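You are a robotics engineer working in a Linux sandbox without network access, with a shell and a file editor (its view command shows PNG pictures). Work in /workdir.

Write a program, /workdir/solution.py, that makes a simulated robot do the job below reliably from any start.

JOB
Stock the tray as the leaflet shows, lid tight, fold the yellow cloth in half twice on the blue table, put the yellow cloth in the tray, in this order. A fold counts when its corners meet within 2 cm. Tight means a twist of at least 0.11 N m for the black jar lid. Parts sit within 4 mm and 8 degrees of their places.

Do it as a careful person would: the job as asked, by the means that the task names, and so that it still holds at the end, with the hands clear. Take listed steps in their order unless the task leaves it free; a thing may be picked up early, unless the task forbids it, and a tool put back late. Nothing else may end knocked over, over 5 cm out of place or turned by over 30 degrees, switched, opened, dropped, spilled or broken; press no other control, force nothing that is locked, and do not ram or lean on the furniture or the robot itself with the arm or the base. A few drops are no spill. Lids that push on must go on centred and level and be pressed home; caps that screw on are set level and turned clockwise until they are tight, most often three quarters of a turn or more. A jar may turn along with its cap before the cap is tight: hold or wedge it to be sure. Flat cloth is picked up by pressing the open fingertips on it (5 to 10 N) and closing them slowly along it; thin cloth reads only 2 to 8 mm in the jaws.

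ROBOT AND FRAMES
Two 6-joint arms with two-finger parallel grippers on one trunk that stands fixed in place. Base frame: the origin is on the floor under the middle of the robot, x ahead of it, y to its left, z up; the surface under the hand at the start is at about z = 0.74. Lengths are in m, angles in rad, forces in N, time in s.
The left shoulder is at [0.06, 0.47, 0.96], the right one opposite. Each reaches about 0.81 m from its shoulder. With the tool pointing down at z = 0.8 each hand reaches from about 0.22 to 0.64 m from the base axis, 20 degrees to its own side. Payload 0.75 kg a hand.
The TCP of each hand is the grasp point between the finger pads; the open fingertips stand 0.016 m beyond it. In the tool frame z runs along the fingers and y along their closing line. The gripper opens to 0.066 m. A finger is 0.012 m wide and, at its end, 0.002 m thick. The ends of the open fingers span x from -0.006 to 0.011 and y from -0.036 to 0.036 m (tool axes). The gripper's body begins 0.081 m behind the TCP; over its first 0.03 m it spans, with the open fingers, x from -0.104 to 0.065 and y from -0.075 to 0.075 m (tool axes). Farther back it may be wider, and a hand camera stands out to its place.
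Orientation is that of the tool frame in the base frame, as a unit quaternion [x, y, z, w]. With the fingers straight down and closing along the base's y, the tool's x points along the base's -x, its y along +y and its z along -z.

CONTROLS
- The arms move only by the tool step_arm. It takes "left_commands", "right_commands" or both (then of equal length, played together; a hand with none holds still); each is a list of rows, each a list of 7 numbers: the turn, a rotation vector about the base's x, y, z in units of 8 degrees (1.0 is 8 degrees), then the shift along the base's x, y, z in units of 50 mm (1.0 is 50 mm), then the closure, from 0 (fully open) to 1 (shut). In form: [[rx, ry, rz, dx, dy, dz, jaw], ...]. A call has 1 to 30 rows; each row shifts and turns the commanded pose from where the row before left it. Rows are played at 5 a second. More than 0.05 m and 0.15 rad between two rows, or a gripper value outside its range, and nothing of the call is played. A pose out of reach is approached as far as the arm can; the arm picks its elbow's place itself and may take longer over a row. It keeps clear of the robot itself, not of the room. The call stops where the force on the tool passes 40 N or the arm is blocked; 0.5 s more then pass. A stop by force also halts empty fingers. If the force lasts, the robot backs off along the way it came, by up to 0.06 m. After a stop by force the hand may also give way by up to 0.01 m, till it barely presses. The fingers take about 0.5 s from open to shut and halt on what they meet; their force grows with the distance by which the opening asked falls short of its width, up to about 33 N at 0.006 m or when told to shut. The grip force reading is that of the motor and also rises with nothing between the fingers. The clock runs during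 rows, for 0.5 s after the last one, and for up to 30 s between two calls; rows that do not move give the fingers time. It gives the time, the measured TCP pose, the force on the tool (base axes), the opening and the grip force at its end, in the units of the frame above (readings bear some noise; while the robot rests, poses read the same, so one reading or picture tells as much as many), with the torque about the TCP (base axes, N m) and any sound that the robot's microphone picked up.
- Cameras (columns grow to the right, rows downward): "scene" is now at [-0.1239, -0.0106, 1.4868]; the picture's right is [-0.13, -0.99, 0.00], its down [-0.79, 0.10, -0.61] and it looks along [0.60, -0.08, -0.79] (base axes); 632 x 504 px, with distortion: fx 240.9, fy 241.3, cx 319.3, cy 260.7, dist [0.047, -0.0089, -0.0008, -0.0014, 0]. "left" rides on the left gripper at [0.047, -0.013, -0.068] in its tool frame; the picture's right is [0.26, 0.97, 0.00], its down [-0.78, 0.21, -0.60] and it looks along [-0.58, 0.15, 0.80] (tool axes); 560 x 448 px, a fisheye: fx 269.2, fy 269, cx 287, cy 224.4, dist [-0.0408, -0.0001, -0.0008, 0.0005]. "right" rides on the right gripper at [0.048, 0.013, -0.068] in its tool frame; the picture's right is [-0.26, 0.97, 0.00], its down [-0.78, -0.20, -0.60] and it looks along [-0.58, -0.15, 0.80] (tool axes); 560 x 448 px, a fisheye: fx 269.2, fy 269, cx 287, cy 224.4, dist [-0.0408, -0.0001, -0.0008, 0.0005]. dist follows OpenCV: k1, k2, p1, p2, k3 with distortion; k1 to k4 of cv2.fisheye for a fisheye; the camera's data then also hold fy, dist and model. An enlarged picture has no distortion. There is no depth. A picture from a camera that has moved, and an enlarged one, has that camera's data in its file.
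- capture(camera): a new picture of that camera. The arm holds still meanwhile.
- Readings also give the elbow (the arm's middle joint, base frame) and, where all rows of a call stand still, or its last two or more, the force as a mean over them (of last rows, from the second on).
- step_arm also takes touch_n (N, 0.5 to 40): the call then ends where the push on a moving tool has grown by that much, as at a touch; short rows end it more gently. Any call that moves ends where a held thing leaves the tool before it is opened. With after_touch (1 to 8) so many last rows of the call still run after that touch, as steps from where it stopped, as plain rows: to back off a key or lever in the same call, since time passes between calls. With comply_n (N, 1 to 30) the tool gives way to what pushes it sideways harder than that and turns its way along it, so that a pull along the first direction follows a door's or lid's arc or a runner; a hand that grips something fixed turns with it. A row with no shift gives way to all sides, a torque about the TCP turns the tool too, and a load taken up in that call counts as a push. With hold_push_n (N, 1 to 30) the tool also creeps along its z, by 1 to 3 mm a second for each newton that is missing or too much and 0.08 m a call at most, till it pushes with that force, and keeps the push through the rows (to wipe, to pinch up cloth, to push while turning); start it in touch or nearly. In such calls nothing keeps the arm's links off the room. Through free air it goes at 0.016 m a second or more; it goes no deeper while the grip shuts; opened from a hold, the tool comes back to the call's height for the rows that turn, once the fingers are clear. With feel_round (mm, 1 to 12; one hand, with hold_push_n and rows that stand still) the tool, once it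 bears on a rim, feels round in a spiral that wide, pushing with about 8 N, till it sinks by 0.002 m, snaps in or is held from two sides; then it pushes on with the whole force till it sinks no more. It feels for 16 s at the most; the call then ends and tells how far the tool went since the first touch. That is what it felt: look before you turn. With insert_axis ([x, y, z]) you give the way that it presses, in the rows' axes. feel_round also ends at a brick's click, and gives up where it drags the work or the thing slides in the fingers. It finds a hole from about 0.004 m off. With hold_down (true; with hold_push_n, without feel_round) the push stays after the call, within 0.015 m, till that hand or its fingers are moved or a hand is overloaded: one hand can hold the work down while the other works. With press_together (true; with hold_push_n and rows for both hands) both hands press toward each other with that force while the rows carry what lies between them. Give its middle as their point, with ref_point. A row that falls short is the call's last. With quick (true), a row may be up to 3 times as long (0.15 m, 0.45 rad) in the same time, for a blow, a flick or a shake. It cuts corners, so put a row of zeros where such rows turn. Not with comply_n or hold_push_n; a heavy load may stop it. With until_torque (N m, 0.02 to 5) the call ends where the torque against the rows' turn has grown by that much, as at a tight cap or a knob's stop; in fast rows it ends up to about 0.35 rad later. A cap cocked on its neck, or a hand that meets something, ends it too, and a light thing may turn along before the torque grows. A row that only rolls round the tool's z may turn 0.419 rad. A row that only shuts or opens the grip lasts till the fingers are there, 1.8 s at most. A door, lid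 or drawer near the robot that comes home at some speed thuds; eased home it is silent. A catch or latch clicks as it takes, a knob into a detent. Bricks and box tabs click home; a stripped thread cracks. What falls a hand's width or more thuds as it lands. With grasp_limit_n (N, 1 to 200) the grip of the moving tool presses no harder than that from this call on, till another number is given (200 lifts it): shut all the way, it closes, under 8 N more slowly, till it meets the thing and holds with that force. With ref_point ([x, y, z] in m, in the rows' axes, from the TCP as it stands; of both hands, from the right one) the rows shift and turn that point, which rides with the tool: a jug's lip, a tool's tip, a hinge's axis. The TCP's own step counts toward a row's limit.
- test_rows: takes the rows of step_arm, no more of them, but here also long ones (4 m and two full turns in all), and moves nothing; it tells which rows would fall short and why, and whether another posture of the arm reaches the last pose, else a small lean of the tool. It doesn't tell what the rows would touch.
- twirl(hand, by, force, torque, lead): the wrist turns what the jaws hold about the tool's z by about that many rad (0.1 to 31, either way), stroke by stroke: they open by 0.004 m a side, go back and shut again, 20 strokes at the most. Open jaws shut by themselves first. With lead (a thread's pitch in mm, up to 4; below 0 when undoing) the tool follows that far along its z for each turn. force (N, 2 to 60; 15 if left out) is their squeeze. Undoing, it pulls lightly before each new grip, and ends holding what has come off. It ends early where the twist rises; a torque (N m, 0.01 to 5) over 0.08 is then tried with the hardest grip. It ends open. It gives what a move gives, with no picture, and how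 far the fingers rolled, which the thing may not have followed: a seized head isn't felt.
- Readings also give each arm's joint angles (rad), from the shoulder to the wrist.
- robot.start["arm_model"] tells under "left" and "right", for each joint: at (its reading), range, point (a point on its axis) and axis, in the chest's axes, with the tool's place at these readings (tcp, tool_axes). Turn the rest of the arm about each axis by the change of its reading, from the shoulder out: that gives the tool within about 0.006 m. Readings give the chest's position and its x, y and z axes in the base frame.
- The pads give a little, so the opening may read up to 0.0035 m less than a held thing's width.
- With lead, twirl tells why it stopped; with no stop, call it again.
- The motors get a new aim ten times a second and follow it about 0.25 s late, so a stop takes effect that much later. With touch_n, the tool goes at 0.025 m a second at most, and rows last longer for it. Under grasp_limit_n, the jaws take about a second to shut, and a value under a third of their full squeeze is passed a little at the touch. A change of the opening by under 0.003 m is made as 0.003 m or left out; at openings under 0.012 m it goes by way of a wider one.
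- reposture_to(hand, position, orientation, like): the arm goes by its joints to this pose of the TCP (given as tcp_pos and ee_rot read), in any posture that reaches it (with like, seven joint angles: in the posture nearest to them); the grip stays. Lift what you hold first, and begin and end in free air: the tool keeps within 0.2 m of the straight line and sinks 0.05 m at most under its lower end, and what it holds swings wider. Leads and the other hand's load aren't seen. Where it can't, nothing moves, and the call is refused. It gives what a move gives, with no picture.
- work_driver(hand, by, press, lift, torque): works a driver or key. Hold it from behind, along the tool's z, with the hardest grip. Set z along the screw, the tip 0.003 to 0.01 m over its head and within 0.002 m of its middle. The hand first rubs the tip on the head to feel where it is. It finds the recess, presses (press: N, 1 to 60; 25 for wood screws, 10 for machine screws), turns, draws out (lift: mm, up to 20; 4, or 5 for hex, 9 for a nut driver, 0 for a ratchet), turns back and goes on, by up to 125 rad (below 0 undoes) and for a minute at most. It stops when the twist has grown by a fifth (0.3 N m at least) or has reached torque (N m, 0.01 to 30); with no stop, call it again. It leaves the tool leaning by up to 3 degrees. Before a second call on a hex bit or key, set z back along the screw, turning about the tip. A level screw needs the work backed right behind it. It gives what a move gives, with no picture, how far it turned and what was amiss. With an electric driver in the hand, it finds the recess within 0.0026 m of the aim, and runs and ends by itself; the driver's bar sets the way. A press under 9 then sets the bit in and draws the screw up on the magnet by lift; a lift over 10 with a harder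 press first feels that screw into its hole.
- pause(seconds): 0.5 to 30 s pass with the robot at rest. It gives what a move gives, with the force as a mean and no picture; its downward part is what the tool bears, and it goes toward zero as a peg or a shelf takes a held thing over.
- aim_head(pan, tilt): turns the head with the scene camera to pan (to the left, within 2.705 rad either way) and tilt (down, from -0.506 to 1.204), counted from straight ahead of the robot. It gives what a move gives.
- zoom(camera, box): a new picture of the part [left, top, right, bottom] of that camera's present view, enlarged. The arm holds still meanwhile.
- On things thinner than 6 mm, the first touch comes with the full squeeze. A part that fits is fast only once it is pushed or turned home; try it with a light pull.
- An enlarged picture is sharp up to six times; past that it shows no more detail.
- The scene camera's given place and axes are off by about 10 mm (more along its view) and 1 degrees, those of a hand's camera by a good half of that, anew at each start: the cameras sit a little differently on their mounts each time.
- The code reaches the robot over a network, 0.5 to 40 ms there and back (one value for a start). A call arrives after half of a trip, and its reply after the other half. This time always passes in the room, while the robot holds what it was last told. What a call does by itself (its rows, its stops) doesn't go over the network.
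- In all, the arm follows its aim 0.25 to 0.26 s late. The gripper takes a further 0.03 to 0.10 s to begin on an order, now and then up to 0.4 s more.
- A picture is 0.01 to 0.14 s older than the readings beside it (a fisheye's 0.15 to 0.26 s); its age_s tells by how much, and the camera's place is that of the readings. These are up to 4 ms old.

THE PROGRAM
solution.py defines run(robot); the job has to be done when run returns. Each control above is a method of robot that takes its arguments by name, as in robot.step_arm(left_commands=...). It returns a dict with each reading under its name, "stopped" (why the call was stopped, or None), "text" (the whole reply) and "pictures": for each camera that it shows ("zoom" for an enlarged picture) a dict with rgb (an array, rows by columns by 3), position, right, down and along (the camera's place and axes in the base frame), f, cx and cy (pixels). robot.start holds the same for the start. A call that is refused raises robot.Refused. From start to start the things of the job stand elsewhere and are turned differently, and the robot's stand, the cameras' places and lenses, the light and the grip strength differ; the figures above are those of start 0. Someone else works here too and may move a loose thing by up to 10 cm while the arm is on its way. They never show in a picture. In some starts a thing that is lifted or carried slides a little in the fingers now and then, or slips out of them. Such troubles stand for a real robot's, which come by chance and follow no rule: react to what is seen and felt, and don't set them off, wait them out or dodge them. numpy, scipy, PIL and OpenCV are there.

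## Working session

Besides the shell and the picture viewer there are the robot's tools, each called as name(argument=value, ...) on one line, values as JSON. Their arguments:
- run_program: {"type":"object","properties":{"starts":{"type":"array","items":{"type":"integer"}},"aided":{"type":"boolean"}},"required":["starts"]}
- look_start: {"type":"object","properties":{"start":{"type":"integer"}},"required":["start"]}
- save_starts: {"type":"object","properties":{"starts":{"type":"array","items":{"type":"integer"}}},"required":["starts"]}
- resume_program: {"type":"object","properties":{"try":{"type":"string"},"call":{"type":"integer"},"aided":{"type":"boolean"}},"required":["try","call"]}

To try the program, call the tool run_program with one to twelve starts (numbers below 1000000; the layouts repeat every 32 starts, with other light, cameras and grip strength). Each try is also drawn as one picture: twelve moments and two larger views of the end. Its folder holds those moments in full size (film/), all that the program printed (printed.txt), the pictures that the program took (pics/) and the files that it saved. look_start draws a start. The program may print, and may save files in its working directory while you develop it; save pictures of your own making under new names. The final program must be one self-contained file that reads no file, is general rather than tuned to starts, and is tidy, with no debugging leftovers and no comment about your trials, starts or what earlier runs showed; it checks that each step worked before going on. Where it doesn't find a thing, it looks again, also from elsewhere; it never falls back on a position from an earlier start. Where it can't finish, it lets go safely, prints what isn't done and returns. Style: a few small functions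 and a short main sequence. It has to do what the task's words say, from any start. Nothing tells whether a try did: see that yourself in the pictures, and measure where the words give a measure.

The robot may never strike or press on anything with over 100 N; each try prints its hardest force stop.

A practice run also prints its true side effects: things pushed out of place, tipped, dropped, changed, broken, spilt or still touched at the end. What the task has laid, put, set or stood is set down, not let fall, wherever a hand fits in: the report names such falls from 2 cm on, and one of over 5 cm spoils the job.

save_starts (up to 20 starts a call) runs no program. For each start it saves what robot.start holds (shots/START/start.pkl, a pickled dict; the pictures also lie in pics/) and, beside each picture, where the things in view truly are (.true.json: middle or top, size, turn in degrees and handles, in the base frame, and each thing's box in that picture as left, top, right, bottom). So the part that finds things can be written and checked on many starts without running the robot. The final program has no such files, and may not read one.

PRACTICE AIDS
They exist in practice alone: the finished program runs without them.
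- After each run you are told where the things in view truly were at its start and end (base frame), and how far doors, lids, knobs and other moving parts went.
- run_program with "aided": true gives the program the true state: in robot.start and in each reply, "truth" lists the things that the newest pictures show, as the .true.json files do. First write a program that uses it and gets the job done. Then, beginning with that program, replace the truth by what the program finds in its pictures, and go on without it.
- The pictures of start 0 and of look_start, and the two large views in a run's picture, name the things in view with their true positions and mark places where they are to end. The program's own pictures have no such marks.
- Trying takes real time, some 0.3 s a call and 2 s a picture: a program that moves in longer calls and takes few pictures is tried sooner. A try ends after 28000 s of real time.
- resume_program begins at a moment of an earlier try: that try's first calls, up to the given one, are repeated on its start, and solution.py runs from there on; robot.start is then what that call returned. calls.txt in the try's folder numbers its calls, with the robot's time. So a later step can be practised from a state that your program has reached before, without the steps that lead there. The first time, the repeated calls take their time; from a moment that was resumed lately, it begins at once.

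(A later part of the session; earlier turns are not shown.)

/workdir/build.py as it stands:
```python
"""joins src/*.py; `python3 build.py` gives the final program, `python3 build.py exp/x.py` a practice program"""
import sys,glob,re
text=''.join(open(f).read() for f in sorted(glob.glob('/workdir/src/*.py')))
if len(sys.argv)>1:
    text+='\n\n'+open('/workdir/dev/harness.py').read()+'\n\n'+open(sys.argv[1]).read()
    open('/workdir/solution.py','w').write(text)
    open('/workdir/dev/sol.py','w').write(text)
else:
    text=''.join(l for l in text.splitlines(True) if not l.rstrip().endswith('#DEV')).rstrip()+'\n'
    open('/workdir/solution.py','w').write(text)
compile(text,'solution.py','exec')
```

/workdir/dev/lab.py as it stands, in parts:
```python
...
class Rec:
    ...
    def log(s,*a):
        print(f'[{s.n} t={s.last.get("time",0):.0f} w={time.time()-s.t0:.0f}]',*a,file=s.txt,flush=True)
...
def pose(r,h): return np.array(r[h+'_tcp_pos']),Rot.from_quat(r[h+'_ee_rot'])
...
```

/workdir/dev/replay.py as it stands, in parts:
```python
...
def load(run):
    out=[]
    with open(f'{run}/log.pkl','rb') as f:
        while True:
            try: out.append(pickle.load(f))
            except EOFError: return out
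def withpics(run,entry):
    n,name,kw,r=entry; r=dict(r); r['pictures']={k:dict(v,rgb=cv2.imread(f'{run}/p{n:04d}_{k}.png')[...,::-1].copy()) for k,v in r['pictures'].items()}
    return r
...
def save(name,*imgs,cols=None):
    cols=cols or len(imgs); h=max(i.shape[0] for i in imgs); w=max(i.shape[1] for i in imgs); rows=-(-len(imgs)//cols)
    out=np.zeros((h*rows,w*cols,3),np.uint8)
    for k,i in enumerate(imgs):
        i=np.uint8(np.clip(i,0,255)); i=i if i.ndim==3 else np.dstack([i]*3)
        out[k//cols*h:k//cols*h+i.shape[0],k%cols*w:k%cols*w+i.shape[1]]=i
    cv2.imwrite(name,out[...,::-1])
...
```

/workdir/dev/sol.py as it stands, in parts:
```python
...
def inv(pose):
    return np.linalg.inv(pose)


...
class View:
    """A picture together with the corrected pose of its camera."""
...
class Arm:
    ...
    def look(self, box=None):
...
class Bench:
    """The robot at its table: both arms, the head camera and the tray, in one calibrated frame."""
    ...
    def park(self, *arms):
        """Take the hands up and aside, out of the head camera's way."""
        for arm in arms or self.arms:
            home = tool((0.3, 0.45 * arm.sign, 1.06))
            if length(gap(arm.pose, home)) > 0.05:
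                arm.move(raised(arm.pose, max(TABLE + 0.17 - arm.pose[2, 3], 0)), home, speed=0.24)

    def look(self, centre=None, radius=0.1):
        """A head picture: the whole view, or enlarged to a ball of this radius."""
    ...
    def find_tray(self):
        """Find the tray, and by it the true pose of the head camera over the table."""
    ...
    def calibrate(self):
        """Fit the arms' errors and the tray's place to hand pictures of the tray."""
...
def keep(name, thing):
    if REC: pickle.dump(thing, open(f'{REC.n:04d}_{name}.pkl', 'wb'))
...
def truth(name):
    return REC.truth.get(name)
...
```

View /tmp/m.png

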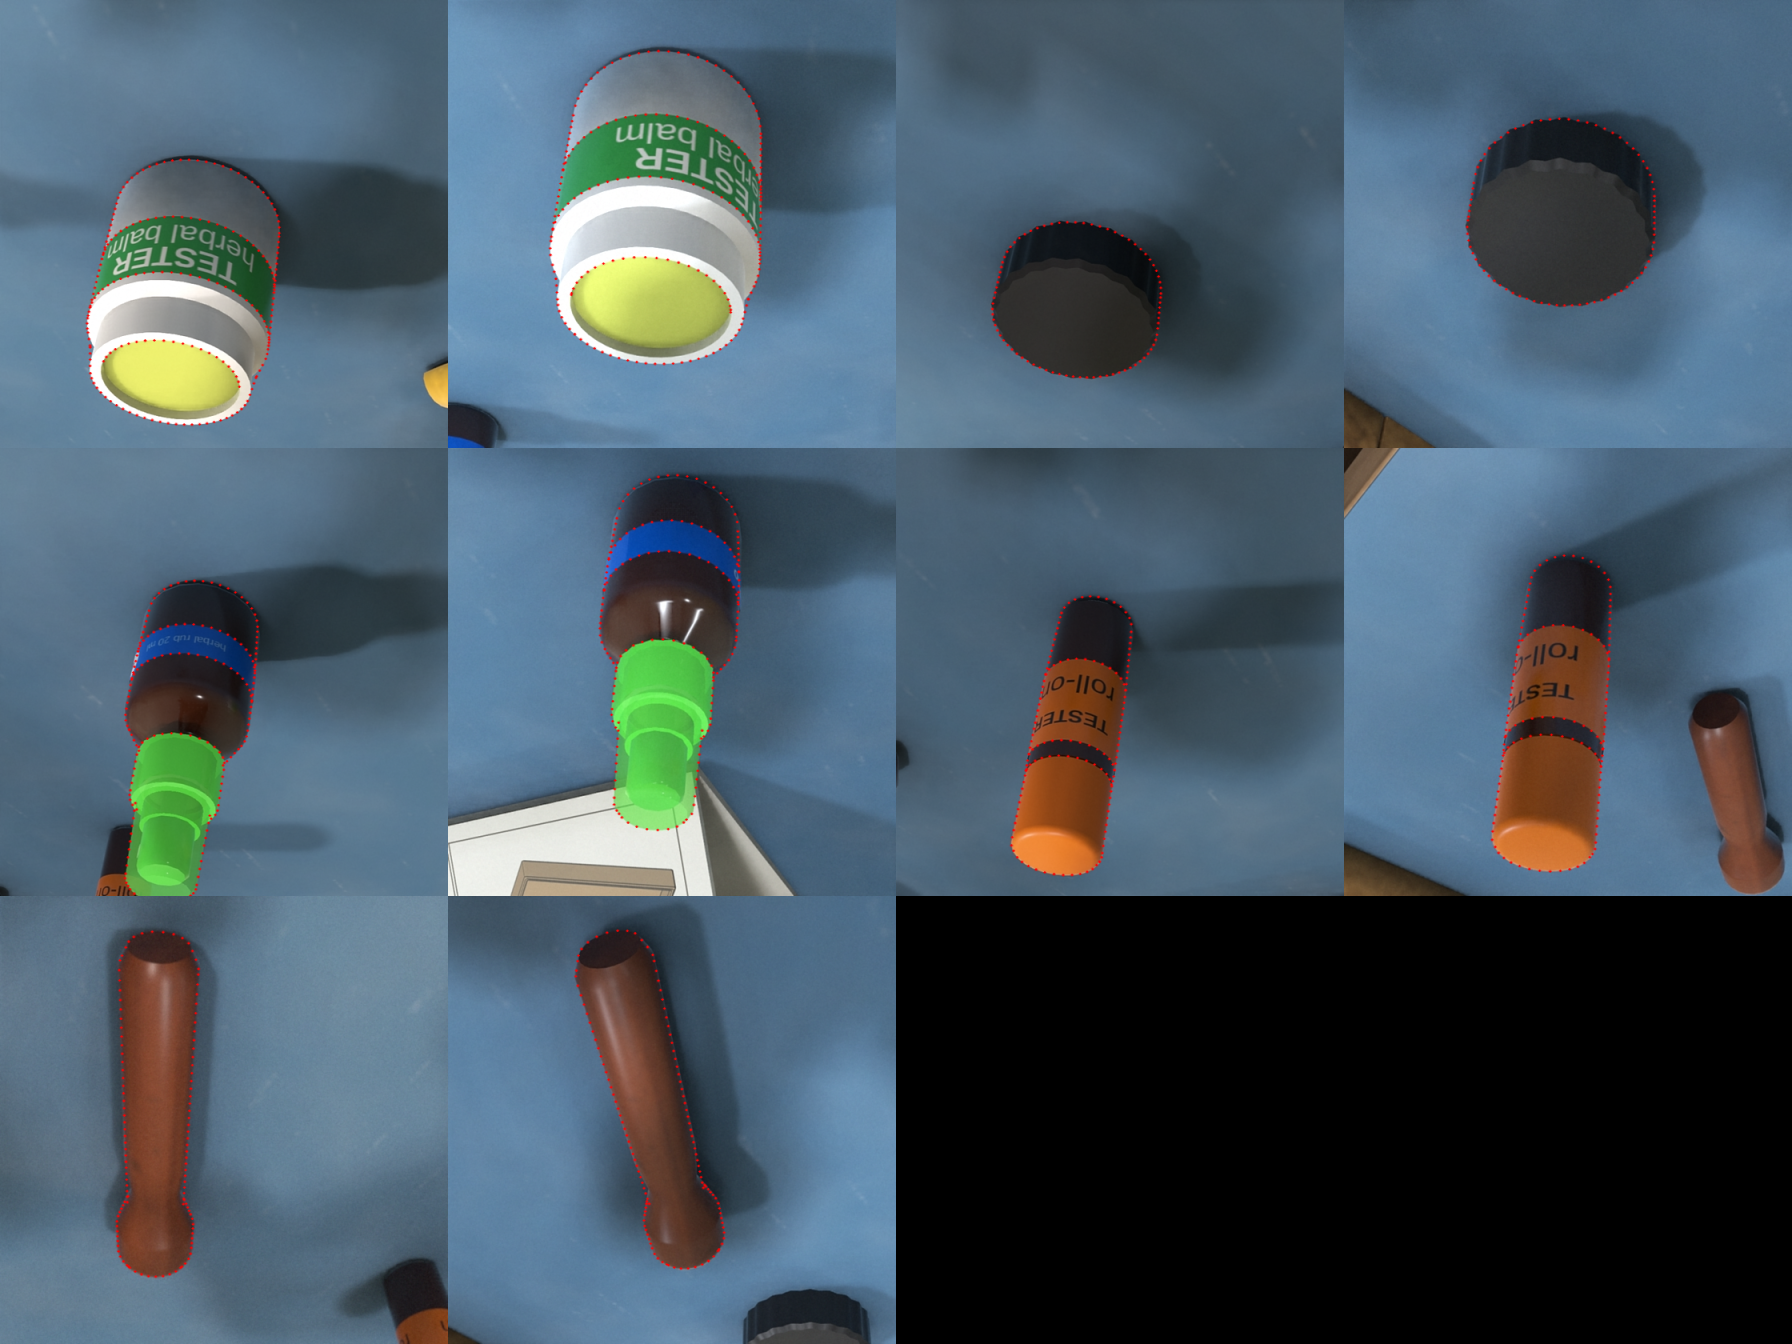

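```bash
cd /workdir && python3 - <<'E'
import sys; sys.path.insert(0,'/workdir/dev')
from replay import *
import lab
run='runs/009_start1'; cal=pickle.load(open('dev/cal1.pkl','rb')); log=load(run)
v=View(withpics(run,log[47])['pictures']['zoom'],inv(cal['G'])@cal['correction']); p=v.picture
def on(u,z):
    d=v.pose[:3,:3]@[(u[0]/2.2-p['cx'])/p['f'],(u[1]/2.2-p['cy'])/p['f'],1]; return v.eye+d*(z-v.eye[2])/d[2]
print(on((147,930),0.74),on((147,65),1.005),on((1283,955),0.74),on((1389,90),1.005))
for s in range(32):
    t={x['name']:x for x in json.load(open(glob.glob(f'shots/{s}/pics/*scene*.true.json')[0]))} if False else None
E
cat > exp/survey.py <<'E'
def run(robot):
    robot=Rec(robot); b=Bench(robot)
    b.park(); b.find_tray(); b.calibrate()
    keep('cal',dict(left=b.left.error,right=b.right.error,correction=b.correction,tray=b.tray.pose,head=b.head))
    b.look(); b.look((0.5,0.05,0.76),0.36); b.look((0.55,0.33,0.76),0.17)
    for n in ('white tester jar','tester spray','orange roll-on','massage stick','black jar lid'):
        b.look(np.array(truth(n)['centre']),0.05)
E
python3 build.py exp/survey.py
```

```text
[0.6475 0.0699 0.74  ] [0.7952 0.0635 1.005 ] [ 0.635  -0.3563  0.74  ] [ 0.7787 -0.3546  1.005 ]
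```

run_program(starts=[32,34,35,36,37,38,39,41,50,51,54,55], aided=true)

```text
start 32: the program ran to its end; ended at 58 s after 52 calls; force stops 0; side effects: none; picture: runs/010_start32/film.png
truly, at the start (base frame, m): white tester jar middle [0.428, 0.024, 0.766], turned -115.0 degrees; tester spray middle [0.358, 0.119, 0.779], turned 15.0 degrees; orange roll-on middle [0.615, 0.052, 0.775], turned -66.0 degrees; massage stick middle [0.475, -0.083, 0.749], turned -88.0 degrees; black jar lid middle [0.501, 0.01, 0.747], turned -99.0 degrees; yellow cloth middle [0.541, 0.269, 0.758], its own corners [[0.503, 0.198, 0.741], [0.442, 0.336, 0.742], [0.588, 0.251, 0.767], [0.619, 0.146, 0.741]], 29% lying open; blue table top [0.546, 0.018, 0.74], turned 90.0 degrees; tray top [0.416, -0.282, 0.746], turned -90.0 degrees; wooden tray middle [0.45, -0.282, 0.755], turned -90.0 degrees; tray leaflet middle [0.736, -0.2, 0.873], turned -89.0 degrees
truly, at the end (base frame, m): white tester jar middle [0.428, 0.024, 0.766], turned -115.0 degrees; tester spray middle [0.358, 0.119, 0.779], turned 15.0 degrees; orange roll-on middle [0.615, 0.052, 0.775], turned -66.0 degrees; massage stick middle [0.475, -0.083, 0.749], turned -88.0 degrees; black jar lid middle [0.501, 0.01, 0.747], turned -99.0 degrees; yellow cloth middle [0.541, 0.269, 0.758], its own corners [[0.503, 0.198, 0.741], [0.442, 0.336, 0.742], [0.588, 0.251, 0.767], [0.619, 0.146, 0.741]], 29% lying open; blue table top [0.546, 0.018, 0.74], turned 90.0 degrees; tray top [0.416, -0.282, 0.746], turned -90.0 degrees; spray carton middle [0.346, -0.56, 0.756], turned -6.0 degrees; soap middle [0.461, -0.56, 0.75], turned -6.0 degrees; wooden tray middle [0.45, -0.282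, 0.755], turned -90.0 degrees; red coupling middle [0.516, 0.572, 0.748], turned 90.0 degrees; gift box inner wall middle [0.446, -0.673, 0.741], turned to -0.0 degrees (shut 90.0, open 0.0); balm tin middle [0.551, -0.565, 0.749], turned -90.0 degrees; gift box right front ear middle [0.325, -0.726, 0.741], turned to -0.0 degrees (shut 90.0, open 0.0); gift box wall top middle [0.446, -0.7, 0.741], turned to -0.0 degrees (shut 90.0, open 0.0)
truly, parts that move: gift box inner wall turns from 90 (shut) to 0 (open) degrees: -0 at the start, -0 to -0 on the way, -0 at the end; gift box right front ear turns from 90 (shut) to 0 (open) degrees: -0 at the start, -0 to -0 on the way, -0 at the end; gift box wall top turns from 90 (shut) to 0 (open) degrees: -0 at the start, -0 to -0 on the way, -0 at the end

start 34: the program ran to its end; ended at 55 s after 51 calls; force stops 0; side effects: none; picture: runs/010_start34/film.png
truly, at the start (base frame, m): white tester jar middle [0.544, 0.084, 0.766], turned 114.0 degrees; tester spray middle [0.508, 0.185, 0.779], turned 75.0 degrees; orange roll-on middle [0.28, 0.043, 0.775], turned -27.0 degrees; massage stick middle [0.412, -0.047, 0.749], turned -74.0 degrees; black jar lid middle [0.459, 0.07, 0.747], turned -119.0 degrees; yellow cloth middle [0.57, 0.298, 0.758], its own corners [[0.517, 0.238, 0.741], [0.494, 0.38, 0.742], [0.631, 0.268, 0.755], [0.627, 0.163, 0.741]], 28% lying open; blue table top [0.546, 0.018, 0.74], turned 90.0 degrees; tray top [0.416, -0.282, 0.746], turned -90.0 degrees; red coupling middle [0.516, 0.572, 0.748], turned 90.0 degrees; yellow plug middle [0.624, 0.573, 0.746], turned 90.0 degrees; wooden tray middle [0.45, -0.282, 0.755], turned -90.0 degrees; blue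 coupling middle [0.461, 0.672, 0.748], turned 90.0 degrees
truly, at the end (base frame, m): white tester jar middle [0.544, 0.084, 0.766], turned 114.0 degrees; tester spray middle [0.508, 0.185, 0.779], turned 75.0 degrees; orange roll-on middle [0.28, 0.043, 0.775], turned -27.0 degrees; massage stick middle [0.412, -0.047, 0.749], turned -74.0 degrees; black jar lid middle [0.459, 0.07, 0.747], turned -119.0 degrees; yellow cloth middle [0.57, 0.298, 0.758], its own corners [[0.517, 0.238, 0.741], [0.494, 0.38, 0.742], [0.631, 0.268, 0.755], [0.627, 0.163, 0.741]], 28% lying open; blue table top [0.546, 0.018, 0.74], turned 90.0 degrees; tray top [0.416, -0.282, 0.746], turned -90.0 degrees; spray carton middle [0.346, -0.56, 0.756], turned -6.0 degrees; soap middle [0.461, -0.56, 0.75], turned -6.0 degrees; wooden tray middle [0.45, -0.282, 0.755], turned -90.0 degrees; red coupling middle [0.516, 0.572, 0.748], turned 90.0 degrees; balm tin middle [0.551, -0.565, 0.749], turned -90.0 degrees; gift box inner wall middle [0.446, -0.673, 0.741], turned to -0.0 degrees (shut 90.0, open 0.0); gift box right front ear middle [0.325, -0.726, 0.741], turned to -0.0 degrees (shut 90.0, open 0.0); blue coupling middle [0.461, 0.672, 0.748], turned 90.0 degrees
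truly, parts that move: gift box inner wall turns from 90 (shut) to 0 (open) degrees: -0 at the start, -0 to -0 on the way, -0 at the end; gift box right front ear turns from 90 (shut) to 0 (open) degrees: -0 at the start, -0 to -0 on the way, -0 at the end; gift box wall top turns from 90 (shut) to 0 (open) degrees: -0 at the start, -0 to -0 on the way, -0 at the end

start 35: the program ran to its end; ended at 56 s after 51 calls; force stops 0; side effects: none; picture: runs/010_start35/film.png
truly, at the start (base frame, m): white tester jar middle [0.498, 0.133, 0.766], turned 73.0 degrees; tester spray middle [0.442, 0.022, 0.779], turned -59.0 degrees; orange roll-on middle [0.492, -0.109, 0.775], turned 145.0 degrees; massage stick middle [0.376, -0.092, 0.749], turned -107.0 degrees; black jar lid middle [0.315, 0.026, 0.747], turned -125.0 degrees; yellow cloth middle [0.529, 0.352, 0.758], its own corners [[0.484, 0.29, 0.741], [0.429, 0.434, 0.753], [0.563, 0.339, 0.778], [0.616, 0.258, 0.743]], 29% lying open; blue table top [0.546, 0.018, 0.74], turned 90.0 degrees; tray top [0.416, -0.282, 0.746], turned -90.0 degrees; wooden tray middle [0.45, -0.282, 0.755], turned -90.0 degrees; tray leaflet middle [0.739, -0.124, 0.873], turned -89.0 degrees
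truly, at the end (base frame, m): white tester jar middle [0.498, 0.133, 0.766], turned 73.0 degrees; tester spray middle [0.442, 0.022, 0.779], turned -59.0 degrees; orange roll-on middle [0.492, -0.109, 0.775], turned 145.0 degrees; massage stick middle [0.376, -0.092, 0.749], turned -107.0 degrees; black jar lid middle [0.315, 0.026, 0.747], turned -125.0 degrees; yellow cloth middle [0.529, 0.352, 0.758], its own corners [[0.484, 0.29, 0.741], [0.429, 0.434, 0.753], [0.563, 0.339, 0.778], [0.616, 0.258, 0.743]], 29% lying open; blue table top [0.546, 0.018, 0.74], turned 90.0 degrees; tray top [0.416, -0.282, 0.746], turned -90.0 degrees; spray carton middle [0.346, -0.56, 0.756], turned -6.0 degrees; soap middle [0.461, -0.56, 0.75], turned -6.0 degrees; wooden tray middle [0.45, -0.282, 0.755], turned -90.0 degrees; red coupling middle [0.516, 0.572, 0.748], turned 90.0 degrees; gift box inner wall middle [0.446, -0.673, 0.741], turned to -0.0 degrees (shut 90.0, open 0.0); balm tin middle [0.551, -0.565, 0.749], turned -90.0 degrees; gift box right front ear middle [0.326, -0.726, 0.741], turned to -0.0 degrees (shut 90.0, open 0.0); gift box wall top middle [0.446, -0.7, 0.741], turned to -0.0 degrees (shut 90.0, open 0.0)
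truly, parts that move: gift box inner wall turns from 90 (shut) to 0 (open) degrees: -0 at the start, -0 to -0 on the way, -0 at the end; gift box right front ear turns from 90 (shut) to 0 (open) degrees: -0 at the start, -0 to -0 on the way, -0 at the end; gift box wall top turns from 90 (shut) to 0 (open) degrees: -0 at the start, -0 to -0 on the way, -0 at the end

start 36: the program ran to its end; ended at 57 s after 52 calls; force stops 0; side effects: none; picture: runs/010_start36/film.png
truly, at the start (base frame, m): white tester jar middle [0.551, -0.107, 0.766], turned 162.0 degrees; tester spray middle [0.302, 0.171, 0.779], turned -117.0 degrees; orange roll-on middle [0.328, 0.053, 0.775], turned 97.0 degrees; massage stick middle [0.358, -0.083, 0.749], turned -127.0 degrees; black jar lid middle [0.455, 0.05, 0.747], turned 119.0 degrees; yellow cloth middle [0.563, 0.324, 0.756], its own corners [[0.498, 0.278, 0.741], [0.511, 0.428, 0.742], [0.619, 0.298, 0.756], [0.587, 0.2, 0.741]], 31% lying open; blue table top [0.546, 0.018, 0.74], turned 90.0 degrees; tray top [0.416, -0.282, 0.746], turned -90.0 degrees; wooden tray middle [0.45, -0.282, 0.755], turned -90.0 degrees
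truly, at the end (base frame, m): white tester jar middle [0.551, -0.107, 0.766], turned 162.0 degrees; tester spray middle [0.302, 0.171, 0.779], turned -117.0 degrees; orange roll-on middle [0.328, 0.053, 0.775], turned 97.0 degrees; massage stick middle [0.358, -0.083, 0.749], turned -127.0 degrees; black jar lid middle [0.455, 0.05, 0.747], turned 119.0 degrees; yellow cloth middle [0.563, 0.324, 0.756], its own corners [[0.498, 0.278, 0.741], [0.511, 0.428, 0.742], [0.619, 0.298, 0.756], [0.587, 0.2, 0.741]], 31% lying open; blue table top [0.546, 0.018, 0.74], turned 90.0 degrees; tray top [0.416, -0.282, 0.746], turned -90.0 degrees; spray carton middle [0.346, -0.56, 0.756], turned -6.0 degrees; soap middle [0.461, -0.56, 0.75], turned -6.0 degrees; wooden tray middle [0.45, -0.282, 0.755], turned -90.0 degrees; red coupling middle [0.516, 0.572, 0.748], turned 90.0 degrees; gift box inner wall middle [0.446, -0.673, 0.741], turned to -0.0 degrees (shut 90.0, open 0.0); balm tin middle [0.551, -0.565, 0.749], turned -90.0 degrees; gift box right front ear middle [0.325, -0.726, 0.741], turned to -0.0 degrees (shut 90.0, open 0.0); blue coupling middle [0.461, 0.672, 0.748], turned 90.0 degrees
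truly, parts that move: gift box inner wall turns from 90 (shut) to 0 (open) degrees: -0 at the start, -0 to -0 on the way, -0 at the end; gift box right front ear turns from 90 (shut) to 0 (open) degrees: -0 at the start, -0 to -0 on the way, -0 at the end; gift box wall top turns from 90 (shut) to 0 (open) degrees: -0 at the start, -0 to -0 on the way, -0 at the end

start 37: the program ran to its end; ended at 63 s after 52 calls; force stops 0; side effects: none; picture: runs/010_start37/film.png
truly, at the start (base frame, m): white tester jar middle [0.507, 0.015, 0.766], turned 103.0 degrees; tester spray middle [0.508, 0.206, 0.779], turned -122.0 degrees; orange roll-on middle [0.418, -0.022, 0.775], turned 173.0 degrees; massage stick middle [0.405, 0.033, 0.749], turned -100.0 degrees; black jar lid middle [0.341, 0.144, 0.747], turned -74.0 degrees; yellow cloth middle [0.585, 0.425, 0.758], its own corners [[0.574, 0.35, 0.741], [0.493, 0.452, 0.766], [0.609, 0.419, 0.78], [0.707, 0.349, 0.742]], 26% lying open; blue table top [0.546, 0.118, 0.74], turned 90.0 degrees; tray top [0.416, -0.182, 0.746], turned -90.0 degrees; wooden tray middle [0.45, -0.182, 0.755], turned -90.0 degrees; tray leaflet middle [0.74, -0.117, 0.873], turned -90.0 degrees
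truly, at the end (base frame, m): white tester jar middle [0.507, 0.015, 0.766], turned 103.0 degrees; tester spray middle [0.508, 0.206, 0.779], turned -122.0 degrees; orange roll-on middle [0.418, -0.022, 0.775], turned 173.0 degrees; massage stick middle [0.405, 0.033, 0.749], turned -100.0 degrees; black jar lid middle [0.341, 0.144, 0.747], turned -74.0 degrees; yellow cloth middle [0.585, 0.425, 0.758], its own corners [[0.574, 0.35, 0.741], [0.493, 0.452, 0.766], [0.609, 0.419, 0.78], [0.707, 0.349, 0.742]], 26% lying open; blue table top [0.546, 0.118, 0.74], turned 90.0 degrees; tray top [0.416, -0.182, 0.746], turned -90.0 degrees; spray carton middle [0.346, -0.46, 0.756], turned -6.0 degrees; soap middle [0.461, -0.46, 0.75], turned -6.0 degrees; gift box right front ear middle [0.325, -0.626, 0.741], turned to -0.0 degrees (shut 90.0, open 0.0); gift box inner wall middle [0.446, -0.573, 0.741], turned to -0.0 degrees (shut 90.0, open 0.0); gift box wall top middle [0.446, -0.6, 0.741], turned to -0.0 degrees (shut 90.0, open 0.0); gift box front wall middle [0.446, -0.628, 0.741], turned to -0.0 degrees (shut 90.0, open 0.0); balm tin middle [0.551, -0.465, 0.749], turned -90.0 degrees; gift box right side middle [0.325, -0.723, 0.741], turned to 0.0 degrees (shut 90.0, open 0.0)
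truly, parts that move: gift box right front ear turns from 90 (shut) to 0 (open) degrees: -0 at the start, -0 to -0 on the way, -0 at the end; gift box inner wall turns from 90 (shut) to 0 (open) degrees: -0 at the start, -0 to -0 on the way, -0 at the end; gift box wall top turns from 90 (shut) to 0 (open) degrees: -0 at the start, -0 to -0 on the way, -0 at the end; gift box front wall turns from 90 (shut) to 0 (open) degrees: -0 at the start, -0 to -0 on the way, -0 at the end; gift box right side turns from 90 (shut) to 0 (open) degrees: 0 at the start, 0 to 0 on the way, 0 at the end

start 38: the program ran to its end; ended at 53 s after 51 calls; force stops 0; side effects: none; picture: runs/010_start38/film.png
truly, at the start (base frame, m): white tester jar middle [0.568, -0.086, 0.766], turned 90.0 degrees; tester spray middle [0.434, 0.092, 0.779], turned -26.0 degrees; orange roll-on middle [0.378, 0.063, 0.775], turned 120.0 degrees; massage stick middle [0.479, -0.067, 0.749], turned -75.0 degrees; black jar lid middle [0.475, 0.017, 0.747], turned -103.0 degrees; yellow cloth middle [0.518, 0.276, 0.756], its own corners [[0.502, 0.188, 0.743], [0.412, 0.301, 0.765], [0.566, 0.277, 0.767], [0.656, 0.215, 0.742]], 31% lying open; blue table top [0.546, 0.018, 0.74], turned 90.0 degrees; tray top [0.416, -0.282, 0.746], turned -90.0 degrees; wooden tray middle [0.45, -0.282, 0.755], turned -90.0 degrees
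truly, at the end (base frame, m): white tester jar middle [0.568, -0.086, 0.766], turned 90.0 degrees; tester spray middle [0.434, 0.092, 0.779], turned -26.0 degrees; orange roll-on middle [0.378, 0.063, 0.775], turned 120.0 degrees; massage stick middle [0.479, -0.067, 0.749], turned -75.0 degrees; black jar lid middle [0.475, 0.017, 0.747], turned -103.0 degrees; yellow cloth middle [0.518, 0.276, 0.756], its own corners [[0.502, 0.188, 0.743], [0.412, 0.301, 0.765], [0.566, 0.277, 0.767], [0.656, 0.215, 0.742]], 31% lying open; blue table top [0.546, 0.018, 0.74], turned 90.0 degrees; tray top [0.416, -0.282, 0.746], turned -90.0 degrees; spray carton middle [0.346, -0.56, 0.756], turned -6.0 degrees; soap middle [0.461, -0.56, 0.75], turned -6.0 degrees; wooden tray middle [0.45, -0.282, 0.755], turned -90.0 degrees; red coupling middle [0.516, 0.572, 0.748], turned 90.0 degrees; gift box inner wall middle [0.446, -0.673, 0.741], turned to -0.0 degrees (shut 90.0, open 0.0); balm tin middle [0.551, -0.565, 0.749], turned -90.0 degrees; gift box right front ear middle [0.325, -0.726, 0.741], turned to -0.0 degrees (shut 90.0, open 0.0); blue coupling middle [0.461, 0.672, 0.748], turned 90.0 degrees
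truly, parts that move: gift box inner wall turns from 90 (shut) to 0 (open) degrees: -0 at the start, -0 to -0 on the way, -0 at the end; gift box right front ear turns from 90 (shut) to 0 (open) degrees: -0 at the start, -0 to -0 on the way, -0 at the end; gift box wall top turns from 90 (shut) to 0 (open) degrees: -0 at the start, -0 to -0 on the way, -0 at the end; gift box front wall turns from 90 (shut) to 0 (open) degrees: -0 at the start, -0 to -0 on the way, -0 at the end

start 39: the program ran to its end; ended at 59 s after 52 calls; force stops 0; side effects: none; picture: runs/010_start39/film.png
truly, at the start (base frame, m): white tester jar middle [0.506, -0.073, 0.766], turned -52.0 degrees; tester spray middle [0.513, 0.01, 0.779], turned -72.0 degrees; orange roll-on middle [0.417, 0.1, 0.775], turned 151.0 degrees; massage stick middle [0.413, -0.114, 0.749], turned -78.0 degrees; black jar lid middle [0.638, 0.079, 0.747], turned -128.0 degrees; yellow cloth middle [0.512, 0.324, 0.758], its own corners [[0.459, 0.263, 0.741], [0.446, 0.414, 0.742], [0.565, 0.296, 0.762], [0.548, 0.196, 0.741]], 26% lying open; tray top [0.416, -0.282, 0.746], turned -90.0 degrees; wooden tray middle [0.45, -0.282, 0.755], turned -90.0 degrees; tray leaflet middle [0.741, -0.202, 0.873], turned -90.0 degrees
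truly, at the end (base frame, m): white tester jar middle [0.506, -0.073, 0.766], turned -52.0 degrees; tester spray middle [0.513, 0.01, 0.779], turned -72.0 degrees; orange roll-on middle [0.417, 0.1, 0.775], turned 151.0 degrees; massage stick middle [0.413, -0.114, 0.749], turned -78.0 degrees; black jar lid middle [0.638, 0.079, 0.747], turned -128.0 degrees; yellow cloth middle [0.512, 0.324, 0.758], its own corners [[0.459, 0.263, 0.741], [0.446, 0.414, 0.742], [0.565, 0.296, 0.762], [0.548, 0.196, 0.741]], 26% lying open; blue table top [0.546, 0.018, 0.74], turned 90.0 degrees; tray top [0.416, -0.282, 0.746], turned -90.0 degrees; spray carton middle [0.346, -0.56, 0.756], turned -6.0 degrees; soap middle [0.461, -0.56, 0.75], turned -6.0 degrees; wooden tray middle [0.45, -0.282, 0.755], turned -90.0 degrees; red coupling middle [0.516, 0.572, 0.748], turned 90.0 degrees; gift box inner wall middle [0.446, -0.673, 0.741], turned to -0.0 degrees (shut 90.0, open 0.0); balm tin middle [0.551, -0.565, 0.749], turned -90.0 degrees; gift box right front ear middle [0.325, -0.726, 0.741], turned to -0.0 degrees (shut 90.0, open 0.0); gift box wall top middle [0.446, -0.7, 0.741], turned to -0.0 degrees (shut 90.0, open 0.0)
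truly, parts that move: gift box inner wall turns from 90 (shut) to 0 (open) degrees: -0 at the start, -0 to -0 on the way, -0 at the end; gift box right front ear turns from 90 (shut) to 0 (open) degrees: -0 at the start, -0 to -0 on the way, -0 at the end; gift box wall top turns from 90 (shut) to 0 (open) degrees: -0 at the start, -0 to -0 on the way, -0 at the end

start 41: the program ran to its end; ended at 57 s after 51 calls; force stops 0; side effects: none; picture: runs/010_start41/film.png
truly, at the start (base frame, m): white tester jar middle [0.433, 0.078, 0.766], turned -57.0 degrees; tester spray middle [0.511, -0.054, 0.779], turned 33.0 degrees; orange roll-on middle [0.507, 0.097, 0.775], turned 170.0 degrees; massage stick middle [0.355, -0.115, 0.749], turned -87.0 degrees; black jar lid middle [0.35, -0.015, 0.747], turned -45.0 degrees; yellow cloth middle [0.519, 0.363, 0.757], its own corners [[0.469, 0.302, 0.741], [0.438, 0.446, 0.742], [0.581, 0.344, 0.768], [0.581, 0.221, 0.741]], 32% lying open; blue table top [0.546, 0.018, 0.74], turned 90.0 degrees; tray top [0.416, -0.282, 0.746], turned -90.0 degrees; wooden tray middle [0.45, -0.282, 0.755], turned -90.0 degrees; red coupling middle [0.516, 0.572, 0.748], turned 90.0 degrees; yellow plug middle [0.624, 0.573, 0.746], turned 90.0 degrees; tray leaflet middle [0.733, -0.19, 0.873], turned -93.0 degrees
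truly, at the end (base frame, m): white tester jar middle [0.433, 0.078, 0.766], turned -57.0 degrees; tester spray middle [0.511, -0.054, 0.779], turned 33.0 degrees; orange roll-on middle [0.507, 0.097, 0.775], turned 170.0 degrees; massage stick middle [0.355, -0.115, 0.749], turned -87.0 degrees; black jar lid middle [0.35, -0.015, 0.747], turned -45.0 degrees; yellow cloth middle [0.519, 0.363, 0.757], its own corners [[0.469, 0.302, 0.741], [0.438, 0.446, 0.742], [0.581, 0.344, 0.768], [0.581, 0.221, 0.741]], 32% lying open; blue table top [0.546, 0.018, 0.74], turned 90.0 degrees; tray top [0.416, -0.282, 0.746], turned -90.0 degrees; spray carton middle [0.346, -0.56, 0.756], turned -6.0 degrees; soap middle [0.461, -0.56, 0.75], turned -6.0 degrees; wooden tray middle [0.45, -0.282, 0.755], turned -90.0 degrees; red coupling middle [0.516, 0.572, 0.748], turned 90.0 degrees; gift box inner wall middle [0.446, -0.673, 0.741], turned to -0.0 degrees (shut 90.0, open 0.0); balm tin middle [0.551, -0.565, 0.749], turned -90.0 degrees; gift box right front ear middle [0.326, -0.726, 0.741], turned to -0.0 degrees (shut 90.0, open 0.0); blue coupling middle [0.461, 0.672, 0.748], turned 90.0 degrees
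truly, parts that move: gift box inner wall turns from 90 (shut) to 0 (open) degrees: -0 at the start, -0 to -0 on the way, -0 at the end; gift box right front ear turns from 90 (shut) to 0 (open) degrees: -0 at the start, -0 to -0 on the way, -0 at the end; gift box wall top turns from 90 (shut) to 0 (open) degrees: -0 at the start, -0 to -0 on the way, -0 at the end; gift box front wall turns from 90 (shut) to 0 (open) degrees: -0 at the start, -0 to -0 on the way, -0 at the end

start 50: the program ran to its end; ended at 55 s after 51 calls; force stops 0; side effects: none; picture: runs/010_start50/film.png
truly, at the start (base frame, m): white tester jar middle [0.57, 0.025, 0.766], turned -174.0 degrees; tester spray middle [0.495, -0.16, 0.779], turned -116.0 degrees; orange roll-on middle [0.379, -0.088, 0.775], turned 86.0 degrees; massage stick middle [0.412, -0.151, 0.749], turned -123.0 degrees; black jar lid middle [0.521, -0.062, 0.747], turned -28.0 degrees; yellow cloth middle [0.515, 0.242, 0.757], its own corners [[0.45, 0.182, 0.741], [0.457, 0.339, 0.743], [0.566, 0.229, 0.756], [0.565, 0.132, 0.741]], 29% lying open; blue table top [0.546, -0.032, 0.74], turned 90.0 degrees; tray top [0.416, -0.332, 0.746], turned -90.0 degrees; wooden tray middle [0.45, -0.332, 0.755], turned -90.0 degrees
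truly, at the end (base frame, m): white tester jar middle [0.57, 0.025, 0.766], turned -174.0 degrees; tester spray middle [0.495, -0.16, 0.779], turned -116.0 degrees; orange roll-on middle [0.379, -0.088, 0.775], turned 86.0 degrees; massage stick middle [0.412, -0.151, 0.749], turned -123.0 degrees; black jar lid middle [0.521, -0.062, 0.747], turned -28.0 degrees; yellow cloth middle [0.515, 0.242, 0.757], its own corners [[0.45, 0.182, 0.741], [0.457, 0.339, 0.743], [0.566, 0.229, 0.756], [0.565, 0.132, 0.741]], 29% lying open; blue table top [0.546, -0.032, 0.74], turned 90.0 degrees; tray top [0.416, -0.332, 0.746], turned -90.0 degrees; spray carton middle [0.346, -0.61, 0.756], turned -6.0 degrees; wooden tray middle [0.45, -0.332, 0.755], turned -90.0 degrees; soap middle [0.461, -0.61, 0.75], turned -6.0 degrees; red coupling middle [0.516, 0.522, 0.748], turned 90.0 degrees; blue coupling middle [0.461, 0.622, 0.748], turned 90.0 degrees; balm tin middle [0.551, -0.615, 0.749], turned -90.0 degrees; gift box inner wall middle [0.446, -0.723, 0.741], turned to -0.0 degrees (shut 90.0, open 0.0)
truly, parts that move: gift box inner wall turns from 90 (shut) to 0 (open) degrees: -0 at the start, -0 to -0 on the way, -0 at the end

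start 51: the program ran to its end; ended at 56 s after 51 calls; force stops 0; side effects: none; picture: runs/010_start51/film.png
truly, at the start (base frame, m): white tester jar middle [0.483, 0.062, 0.766], turned -27.0 degrees; tester spray middle [0.29, 0.131, 0.779], turned -52.0 degrees; orange roll-on middle [0.425, 0.106, 0.775], turned 142.0 degrees; massage stick middle [0.501, -0.01, 0.749], turned -110.0 degrees; black jar lid middle [0.419, 0.208, 0.747], turned 124.0 degrees; yellow cloth middle [0.532, 0.38, 0.759], its own corners [[0.508, 0.302, 0.741], [0.423, 0.427, 0.742], [0.548, 0.379, 0.788], [0.635, 0.287, 0.741]], 30% lying open; blue table top [0.546, 0.068, 0.74], turned 90.0 degrees; tray top [0.416, -0.232, 0.746], turned -90.0 degrees; wooden tray middle [0.45, -0.232, 0.755], turned -90.0 degrees
truly, at the end (base frame, m): white tester jar middle [0.483, 0.062, 0.766], turned -27.0 degrees; tester spray middle [0.29, 0.131, 0.779], turned -52.0 degrees; orange roll-on middle [0.425, 0.106, 0.775], turned 142.0 degrees; massage stick middle [0.501, -0.01, 0.749], turned -110.0 degrees; black jar lid middle [0.419, 0.208, 0.747], turned 124.0 degrees; yellow cloth middle [0.532, 0.38, 0.759], its own corners [[0.508, 0.302, 0.741], [0.423, 0.427, 0.742], [0.548, 0.379, 0.788], [0.635, 0.287, 0.741]], 30% lying open; blue table top [0.546, 0.068, 0.74], turned 90.0 degrees; tray top [0.416, -0.232, 0.746], turned -90.0 degrees; spray carton middle [0.346, -0.51, 0.756], turned -6.0 degrees; soap middle [0.461, -0.51, 0.75], turned -6.0 degrees; gift box inner wall middle [0.446, -0.623, 0.741], turned to -0.0 degrees (shut 90.0, open 0.0); gift box right front ear middle [0.325, -0.676, 0.741], turned to -0.0 degrees (shut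 90.0, open 0.0); gift box wall top middle [0.446, -0.65, 0.741], turned to -0.0 degrees (shut 90.0, open 0.0); balm tin middle [0.551, -0.515, 0.749], turned -90.0 degrees; gift box front wall middle [0.446, -0.678, 0.741], turned to -0.0 degrees (shut 90.0, open 0.0); wooden tray middle [0.45, -0.232, 0.755], turned -90.0 degrees
truly, parts that move: gift box right front ear turns from 90 (shut) to 0 (open) degrees: -0 at the start, -0 to -0 on the way, -0 at the end; gift box inner wall turns from 90 (shut) to 0 (open) degrees: -0 at the start, -0 to -0 on the way, -0 at the end; gift box wall top turns from 90 (shut) to 0 (open) degrees: -0 at the start, -0 to -0 on the way, -0 at the end; gift box front wall turns from 90 (shut) to 0 (open) degrees: -0 at the start, -0 to -0 on the way, -0 at the end

start 54: the program ran to its end; ended at 55 s after 51 calls; force stops 0; side effects: none; picture: runs/010_start54/film.png
truly, at the start (base frame, m): white tester jar middle [0.499, 0.01, 0.766], turned -136.0 degrees; tester spray middle [0.444, 0.144, 0.779], turned 176.0 degrees; orange roll-on middle [0.545, 0.153, 0.775], turned -170.0 degrees; massage stick middle [0.435, -0.09, 0.749], turned -56.0 degrees; black jar lid middle [0.576, -0.104, 0.747], turned -17.0 degrees; yellow cloth middle [0.602, 0.344, 0.757], its own corners [[0.551, 0.283, 0.741], [0.54, 0.451, 0.746], [0.644, 0.32, 0.76], [0.657, 0.205, 0.741]], 30% lying open; blue table top [0.596, 0.018, 0.74], turned 90.0 degrees; tray top [0.466, -0.282, 0.746], turned -90.0 degrees; wooden tray middle [0.5, -0.282, 0.755], turned -90.0 degrees
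truly, at the end (base frame, m): white tester jar middle [0.499, 0.01, 0.766], turned -136.0 degrees; tester spray middle [0.444, 0.144, 0.779], turned 176.0 degrees; orange roll-on middle [0.545, 0.153, 0.775], turned -170.0 degrees; massage stick middle [0.435, -0.09, 0.749], turned -56.0 degrees; black jar lid middle [0.576, -0.104, 0.747], turned -17.0 degrees; yellow cloth middle [0.602, 0.344, 0.757], its own corners [[0.551, 0.283, 0.741], [0.54, 0.451, 0.746], [0.644, 0.32, 0.76], [0.657, 0.205, 0.741]], 30% lying open; blue table top [0.596, 0.018, 0.74], turned 90.0 degrees; tray top [0.466, -0.282, 0.746], turned -90.0 degrees; spray carton middle [0.396, -0.56, 0.756], turned -6.0 degrees; soap middle [0.511, -0.56, 0.75], turned -6.0 degrees; wooden tray middle [0.5, -0.282, 0.755], turned -90.0 degrees; gift box right front ear middle [0.375, -0.726, 0.741], turned to -0.0 degrees (shut 90.0, open 0.0); gift box inner wall middle [0.496, -0.673, 0.741], turned to -0.0 degrees (shut 90.0, open 0.0); red coupling middle [0.566, 0.572, 0.748], turned 90.0 degrees
truly, parts that move: gift box right front ear turns from 90 (shut) to 0 (open) degrees: -0 at the start, -0 to -0 on the way, -0 at the end; gift box inner wall turns from 90 (shut) to 0 (open) degrees: -0 at the start, -0 to -0 on the way, -0 at the end; gift box wall top turns from 90 (shut) to 0 (open) degrees: -0 at the start, -0 to -0 on the way, -0 at the end; gift box front wall turns from 90 (shut) to 0 (open) degrees: -0 at the start, -0 to -0 on the way, -0 at the end

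start 55: the program ran to its end; ended at 53 s after 51 calls; force stops 0; side effects: none; picture: runs/010_start55/film.png
truly, at the start (base frame, m): white tester jar middle [0.608, 0.054, 0.766], turned 172.0 degrees; tester spray middle [0.499, 0.106, 0.779], turned -46.0 degrees; orange roll-on middle [0.521, -0.084, 0.775], turned -91.0 degrees; massage stick middle [0.438, -0.044, 0.749], turned -82.0 degrees; black jar lid middle [0.399, 0.058, 0.747], turned -150.0 degrees; yellow cloth middle [0.521, 0.32, 0.757], its own corners [[0.477, 0.246, 0.741], [0.449, 0.397, 0.742], [0.565, 0.298, 0.772], [0.585, 0.22, 0.741]], 27% lying open; blue table top [0.596, 0.068, 0.74], turned 90.0 degrees; tray top [0.466, -0.232, 0.746], turned -90.0 degrees; wooden tray middle [0.5, -0.232, 0.755], turned -90.0 degrees
truly, at the end (base frame, m): white tester jar middle [0.608, 0.054, 0.766], turned 172.0 degrees; tester spray middle [0.499, 0.106, 0.779], turned -46.0 degrees; orange roll-on middle [0.521, -0.084, 0.775], turned -91.0 degrees; massage stick middle [0.438, -0.044, 0.749], turned -82.0 degrees; black jar lid middle [0.399, 0.058, 0.747], turned -150.0 degrees; yellow cloth middle [0.521, 0.32, 0.757], its own corners [[0.477, 0.246, 0.741], [0.449, 0.397, 0.742], [0.565, 0.298, 0.772], [0.585, 0.22, 0.741]], 27% lying open; blue table top [0.596, 0.068, 0.74], turned 90.0 degrees; tray top [0.466, -0.232, 0.746], turned -90.0 degrees; spray carton middle [0.396, -0.51, 0.756], turned -6.0 degrees; soap middle [0.511, -0.51, 0.75], turned -6.0 degrees; gift box right front ear middle [0.375, -0.676, 0.741], turned to -0.0 degrees (shut 90.0, open 0.0); gift box inner wall middle [0.496, -0.623, 0.741], turned to -0.0 degrees (shut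 90.0, open 0.0); gift box wall top middle [0.496, -0.65, 0.741], turned to -0.0 degrees (shut 90.0, open 0.0); gift box front wall middle [0.496, -0.678, 0.741], turned to -0.0 degrees (shut 90.0, open 0.0); balm tin middle [0.601, -0.515, 0.749], turned -90.0 degrees; wooden tray middle [0.5, -0.232, 0.755], turned -90.0 degrees
truly, parts that move: gift box right front ear turns from 90 (shut) to 0 (open) degrees: -0 at the start, -0 to -0 on the way, -0 at the end; gift box inner wall turns from 90 (shut) to 0 (open) degrees: -0 at the start, -0 to -0 on the way, -0 at the end; gift box wall top turns from 90 (shut) to 0 (open) degrees: -0 at the start, -0 to -0 on the way, -0 at the end; gift box front wall turns from 90 (shut) to 0 (open) degrees: -0 at the start, -0 to -0 on the way, -0 at the end
```

```bash
cd /workdir && grep -h -E "calibrated" runs/010_*/log.txt | cut -c1-150; python3 - <<'E'
import sys; sys.path.insert(0,'/workdir/dev')
from replay import *
ims=[]
for run in sorted(glob.glob('runs/010_*')):
    log=load(run); n=[e[0] for e in log if e[1]=='zoom'][1]
    ims.append(cv2.resize(withpics(run,log[n])['pictures']['zoom']['rgb'],None,fx=.7,fy=.7,interpolation=cv2.INTER_AREA))
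save('/tmp/m.png',*ims,cols=4)
E
```

```text
[44 t=52] calibrated [0.74 0.69 0.71 0.82 0.84 0.74 0.79 0.77 0.97 0.98 0.95 0.99] [ 0.4477 -0.2838  0.74  ] [ 0.      0.     -0.3052]
[43 t=49] calibrated [0.74 0.85 0.78 0.83 0.85 0.8  0.8  0.75 0.94 0.99 0.85 0.94] [ 0.4488 -0.2829  0.74  ] [ 0.      0.     -0.2899]
[43 t=49] calibrated [0.65 0.84 0.72 0.71 0.72 0.7  0.84 0.82 0.94 0.95 0.86 1.  ] [ 0.4541 -0.2836  0.74  ] [ 0.      0.     -0.2867]
[44 t=50] calibrated [0.76 0.72 0.82 0.8  0.84 0.78 0.82 0.84 0.99 1.   0.9  0.99] [ 0.4456 -0.2831  0.74  ] [ 0.      0.     -0.1223]
[44 t=56] calibrated [0.66 0.76 0.78 0.82 0.98 0.78 0.77 0.68 0.95 0.93 0.88 0.83] [ 0.4521 -0.1815  0.74  ] [0.     0.     0.2239]
[43 t=47] calibrated [0.76 0.83 0.79 0.87 0.93 0.79 0.81 0.89 1.   0.98 1.   0.99] [ 0.4467 -0.2839  0.74  ] [ 0.      0.     -0.5836]
[44 t=52] calibrated [0.76 0.87 0.77 0.86 0.85 0.79 0.86 0.82 0.97 0.97 0.87 0.99] [ 0.457  -0.2803  0.74  ] [0.     0.     0.3881]
[43 t=50] calibrated [0.73 0.85 0.75 0.8  0.77 0.75 0.88 0.72 0.96 1.   0.76 0.96] [ 0.4493 -0.2853  0.74  ] [ 0.      0.     -0.4125]
[43 t=48] calibrated [0.72 0.72 0.69 0.79 0.84 0.76 0.84 0.71 0.88 1.   0.75 0.98] [ 0.4544 -0.3305  0.74  ] [ 0.      0.     -0.1064]
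[43 t=50] calibrated [0.75 0.82 0.75 0.83 0.84 0.75 0.78 0.84 0.93 1.   0.99 1.  ] [ 0.4506 -0.2317  0.74  ] [ 0.      0.     -0.0769]
[43 t=48] calibrated [0.66 0.77 0.72 0.82 0.84 0.79 0.74 0.79 0.85 1.   0.94 0.99] [ 0.5034 -0.2817  0.74  ] [0.    0.    0.102]
[43 t=47] calibrated [0.69 0.86 0.77 0.82 0.82 0.79 0.79 0.76 0.92 0.96 0.89 0.89] [ 0.4998 -0.2371  0.74  ] [ 0.      0.     -0.3915]
```

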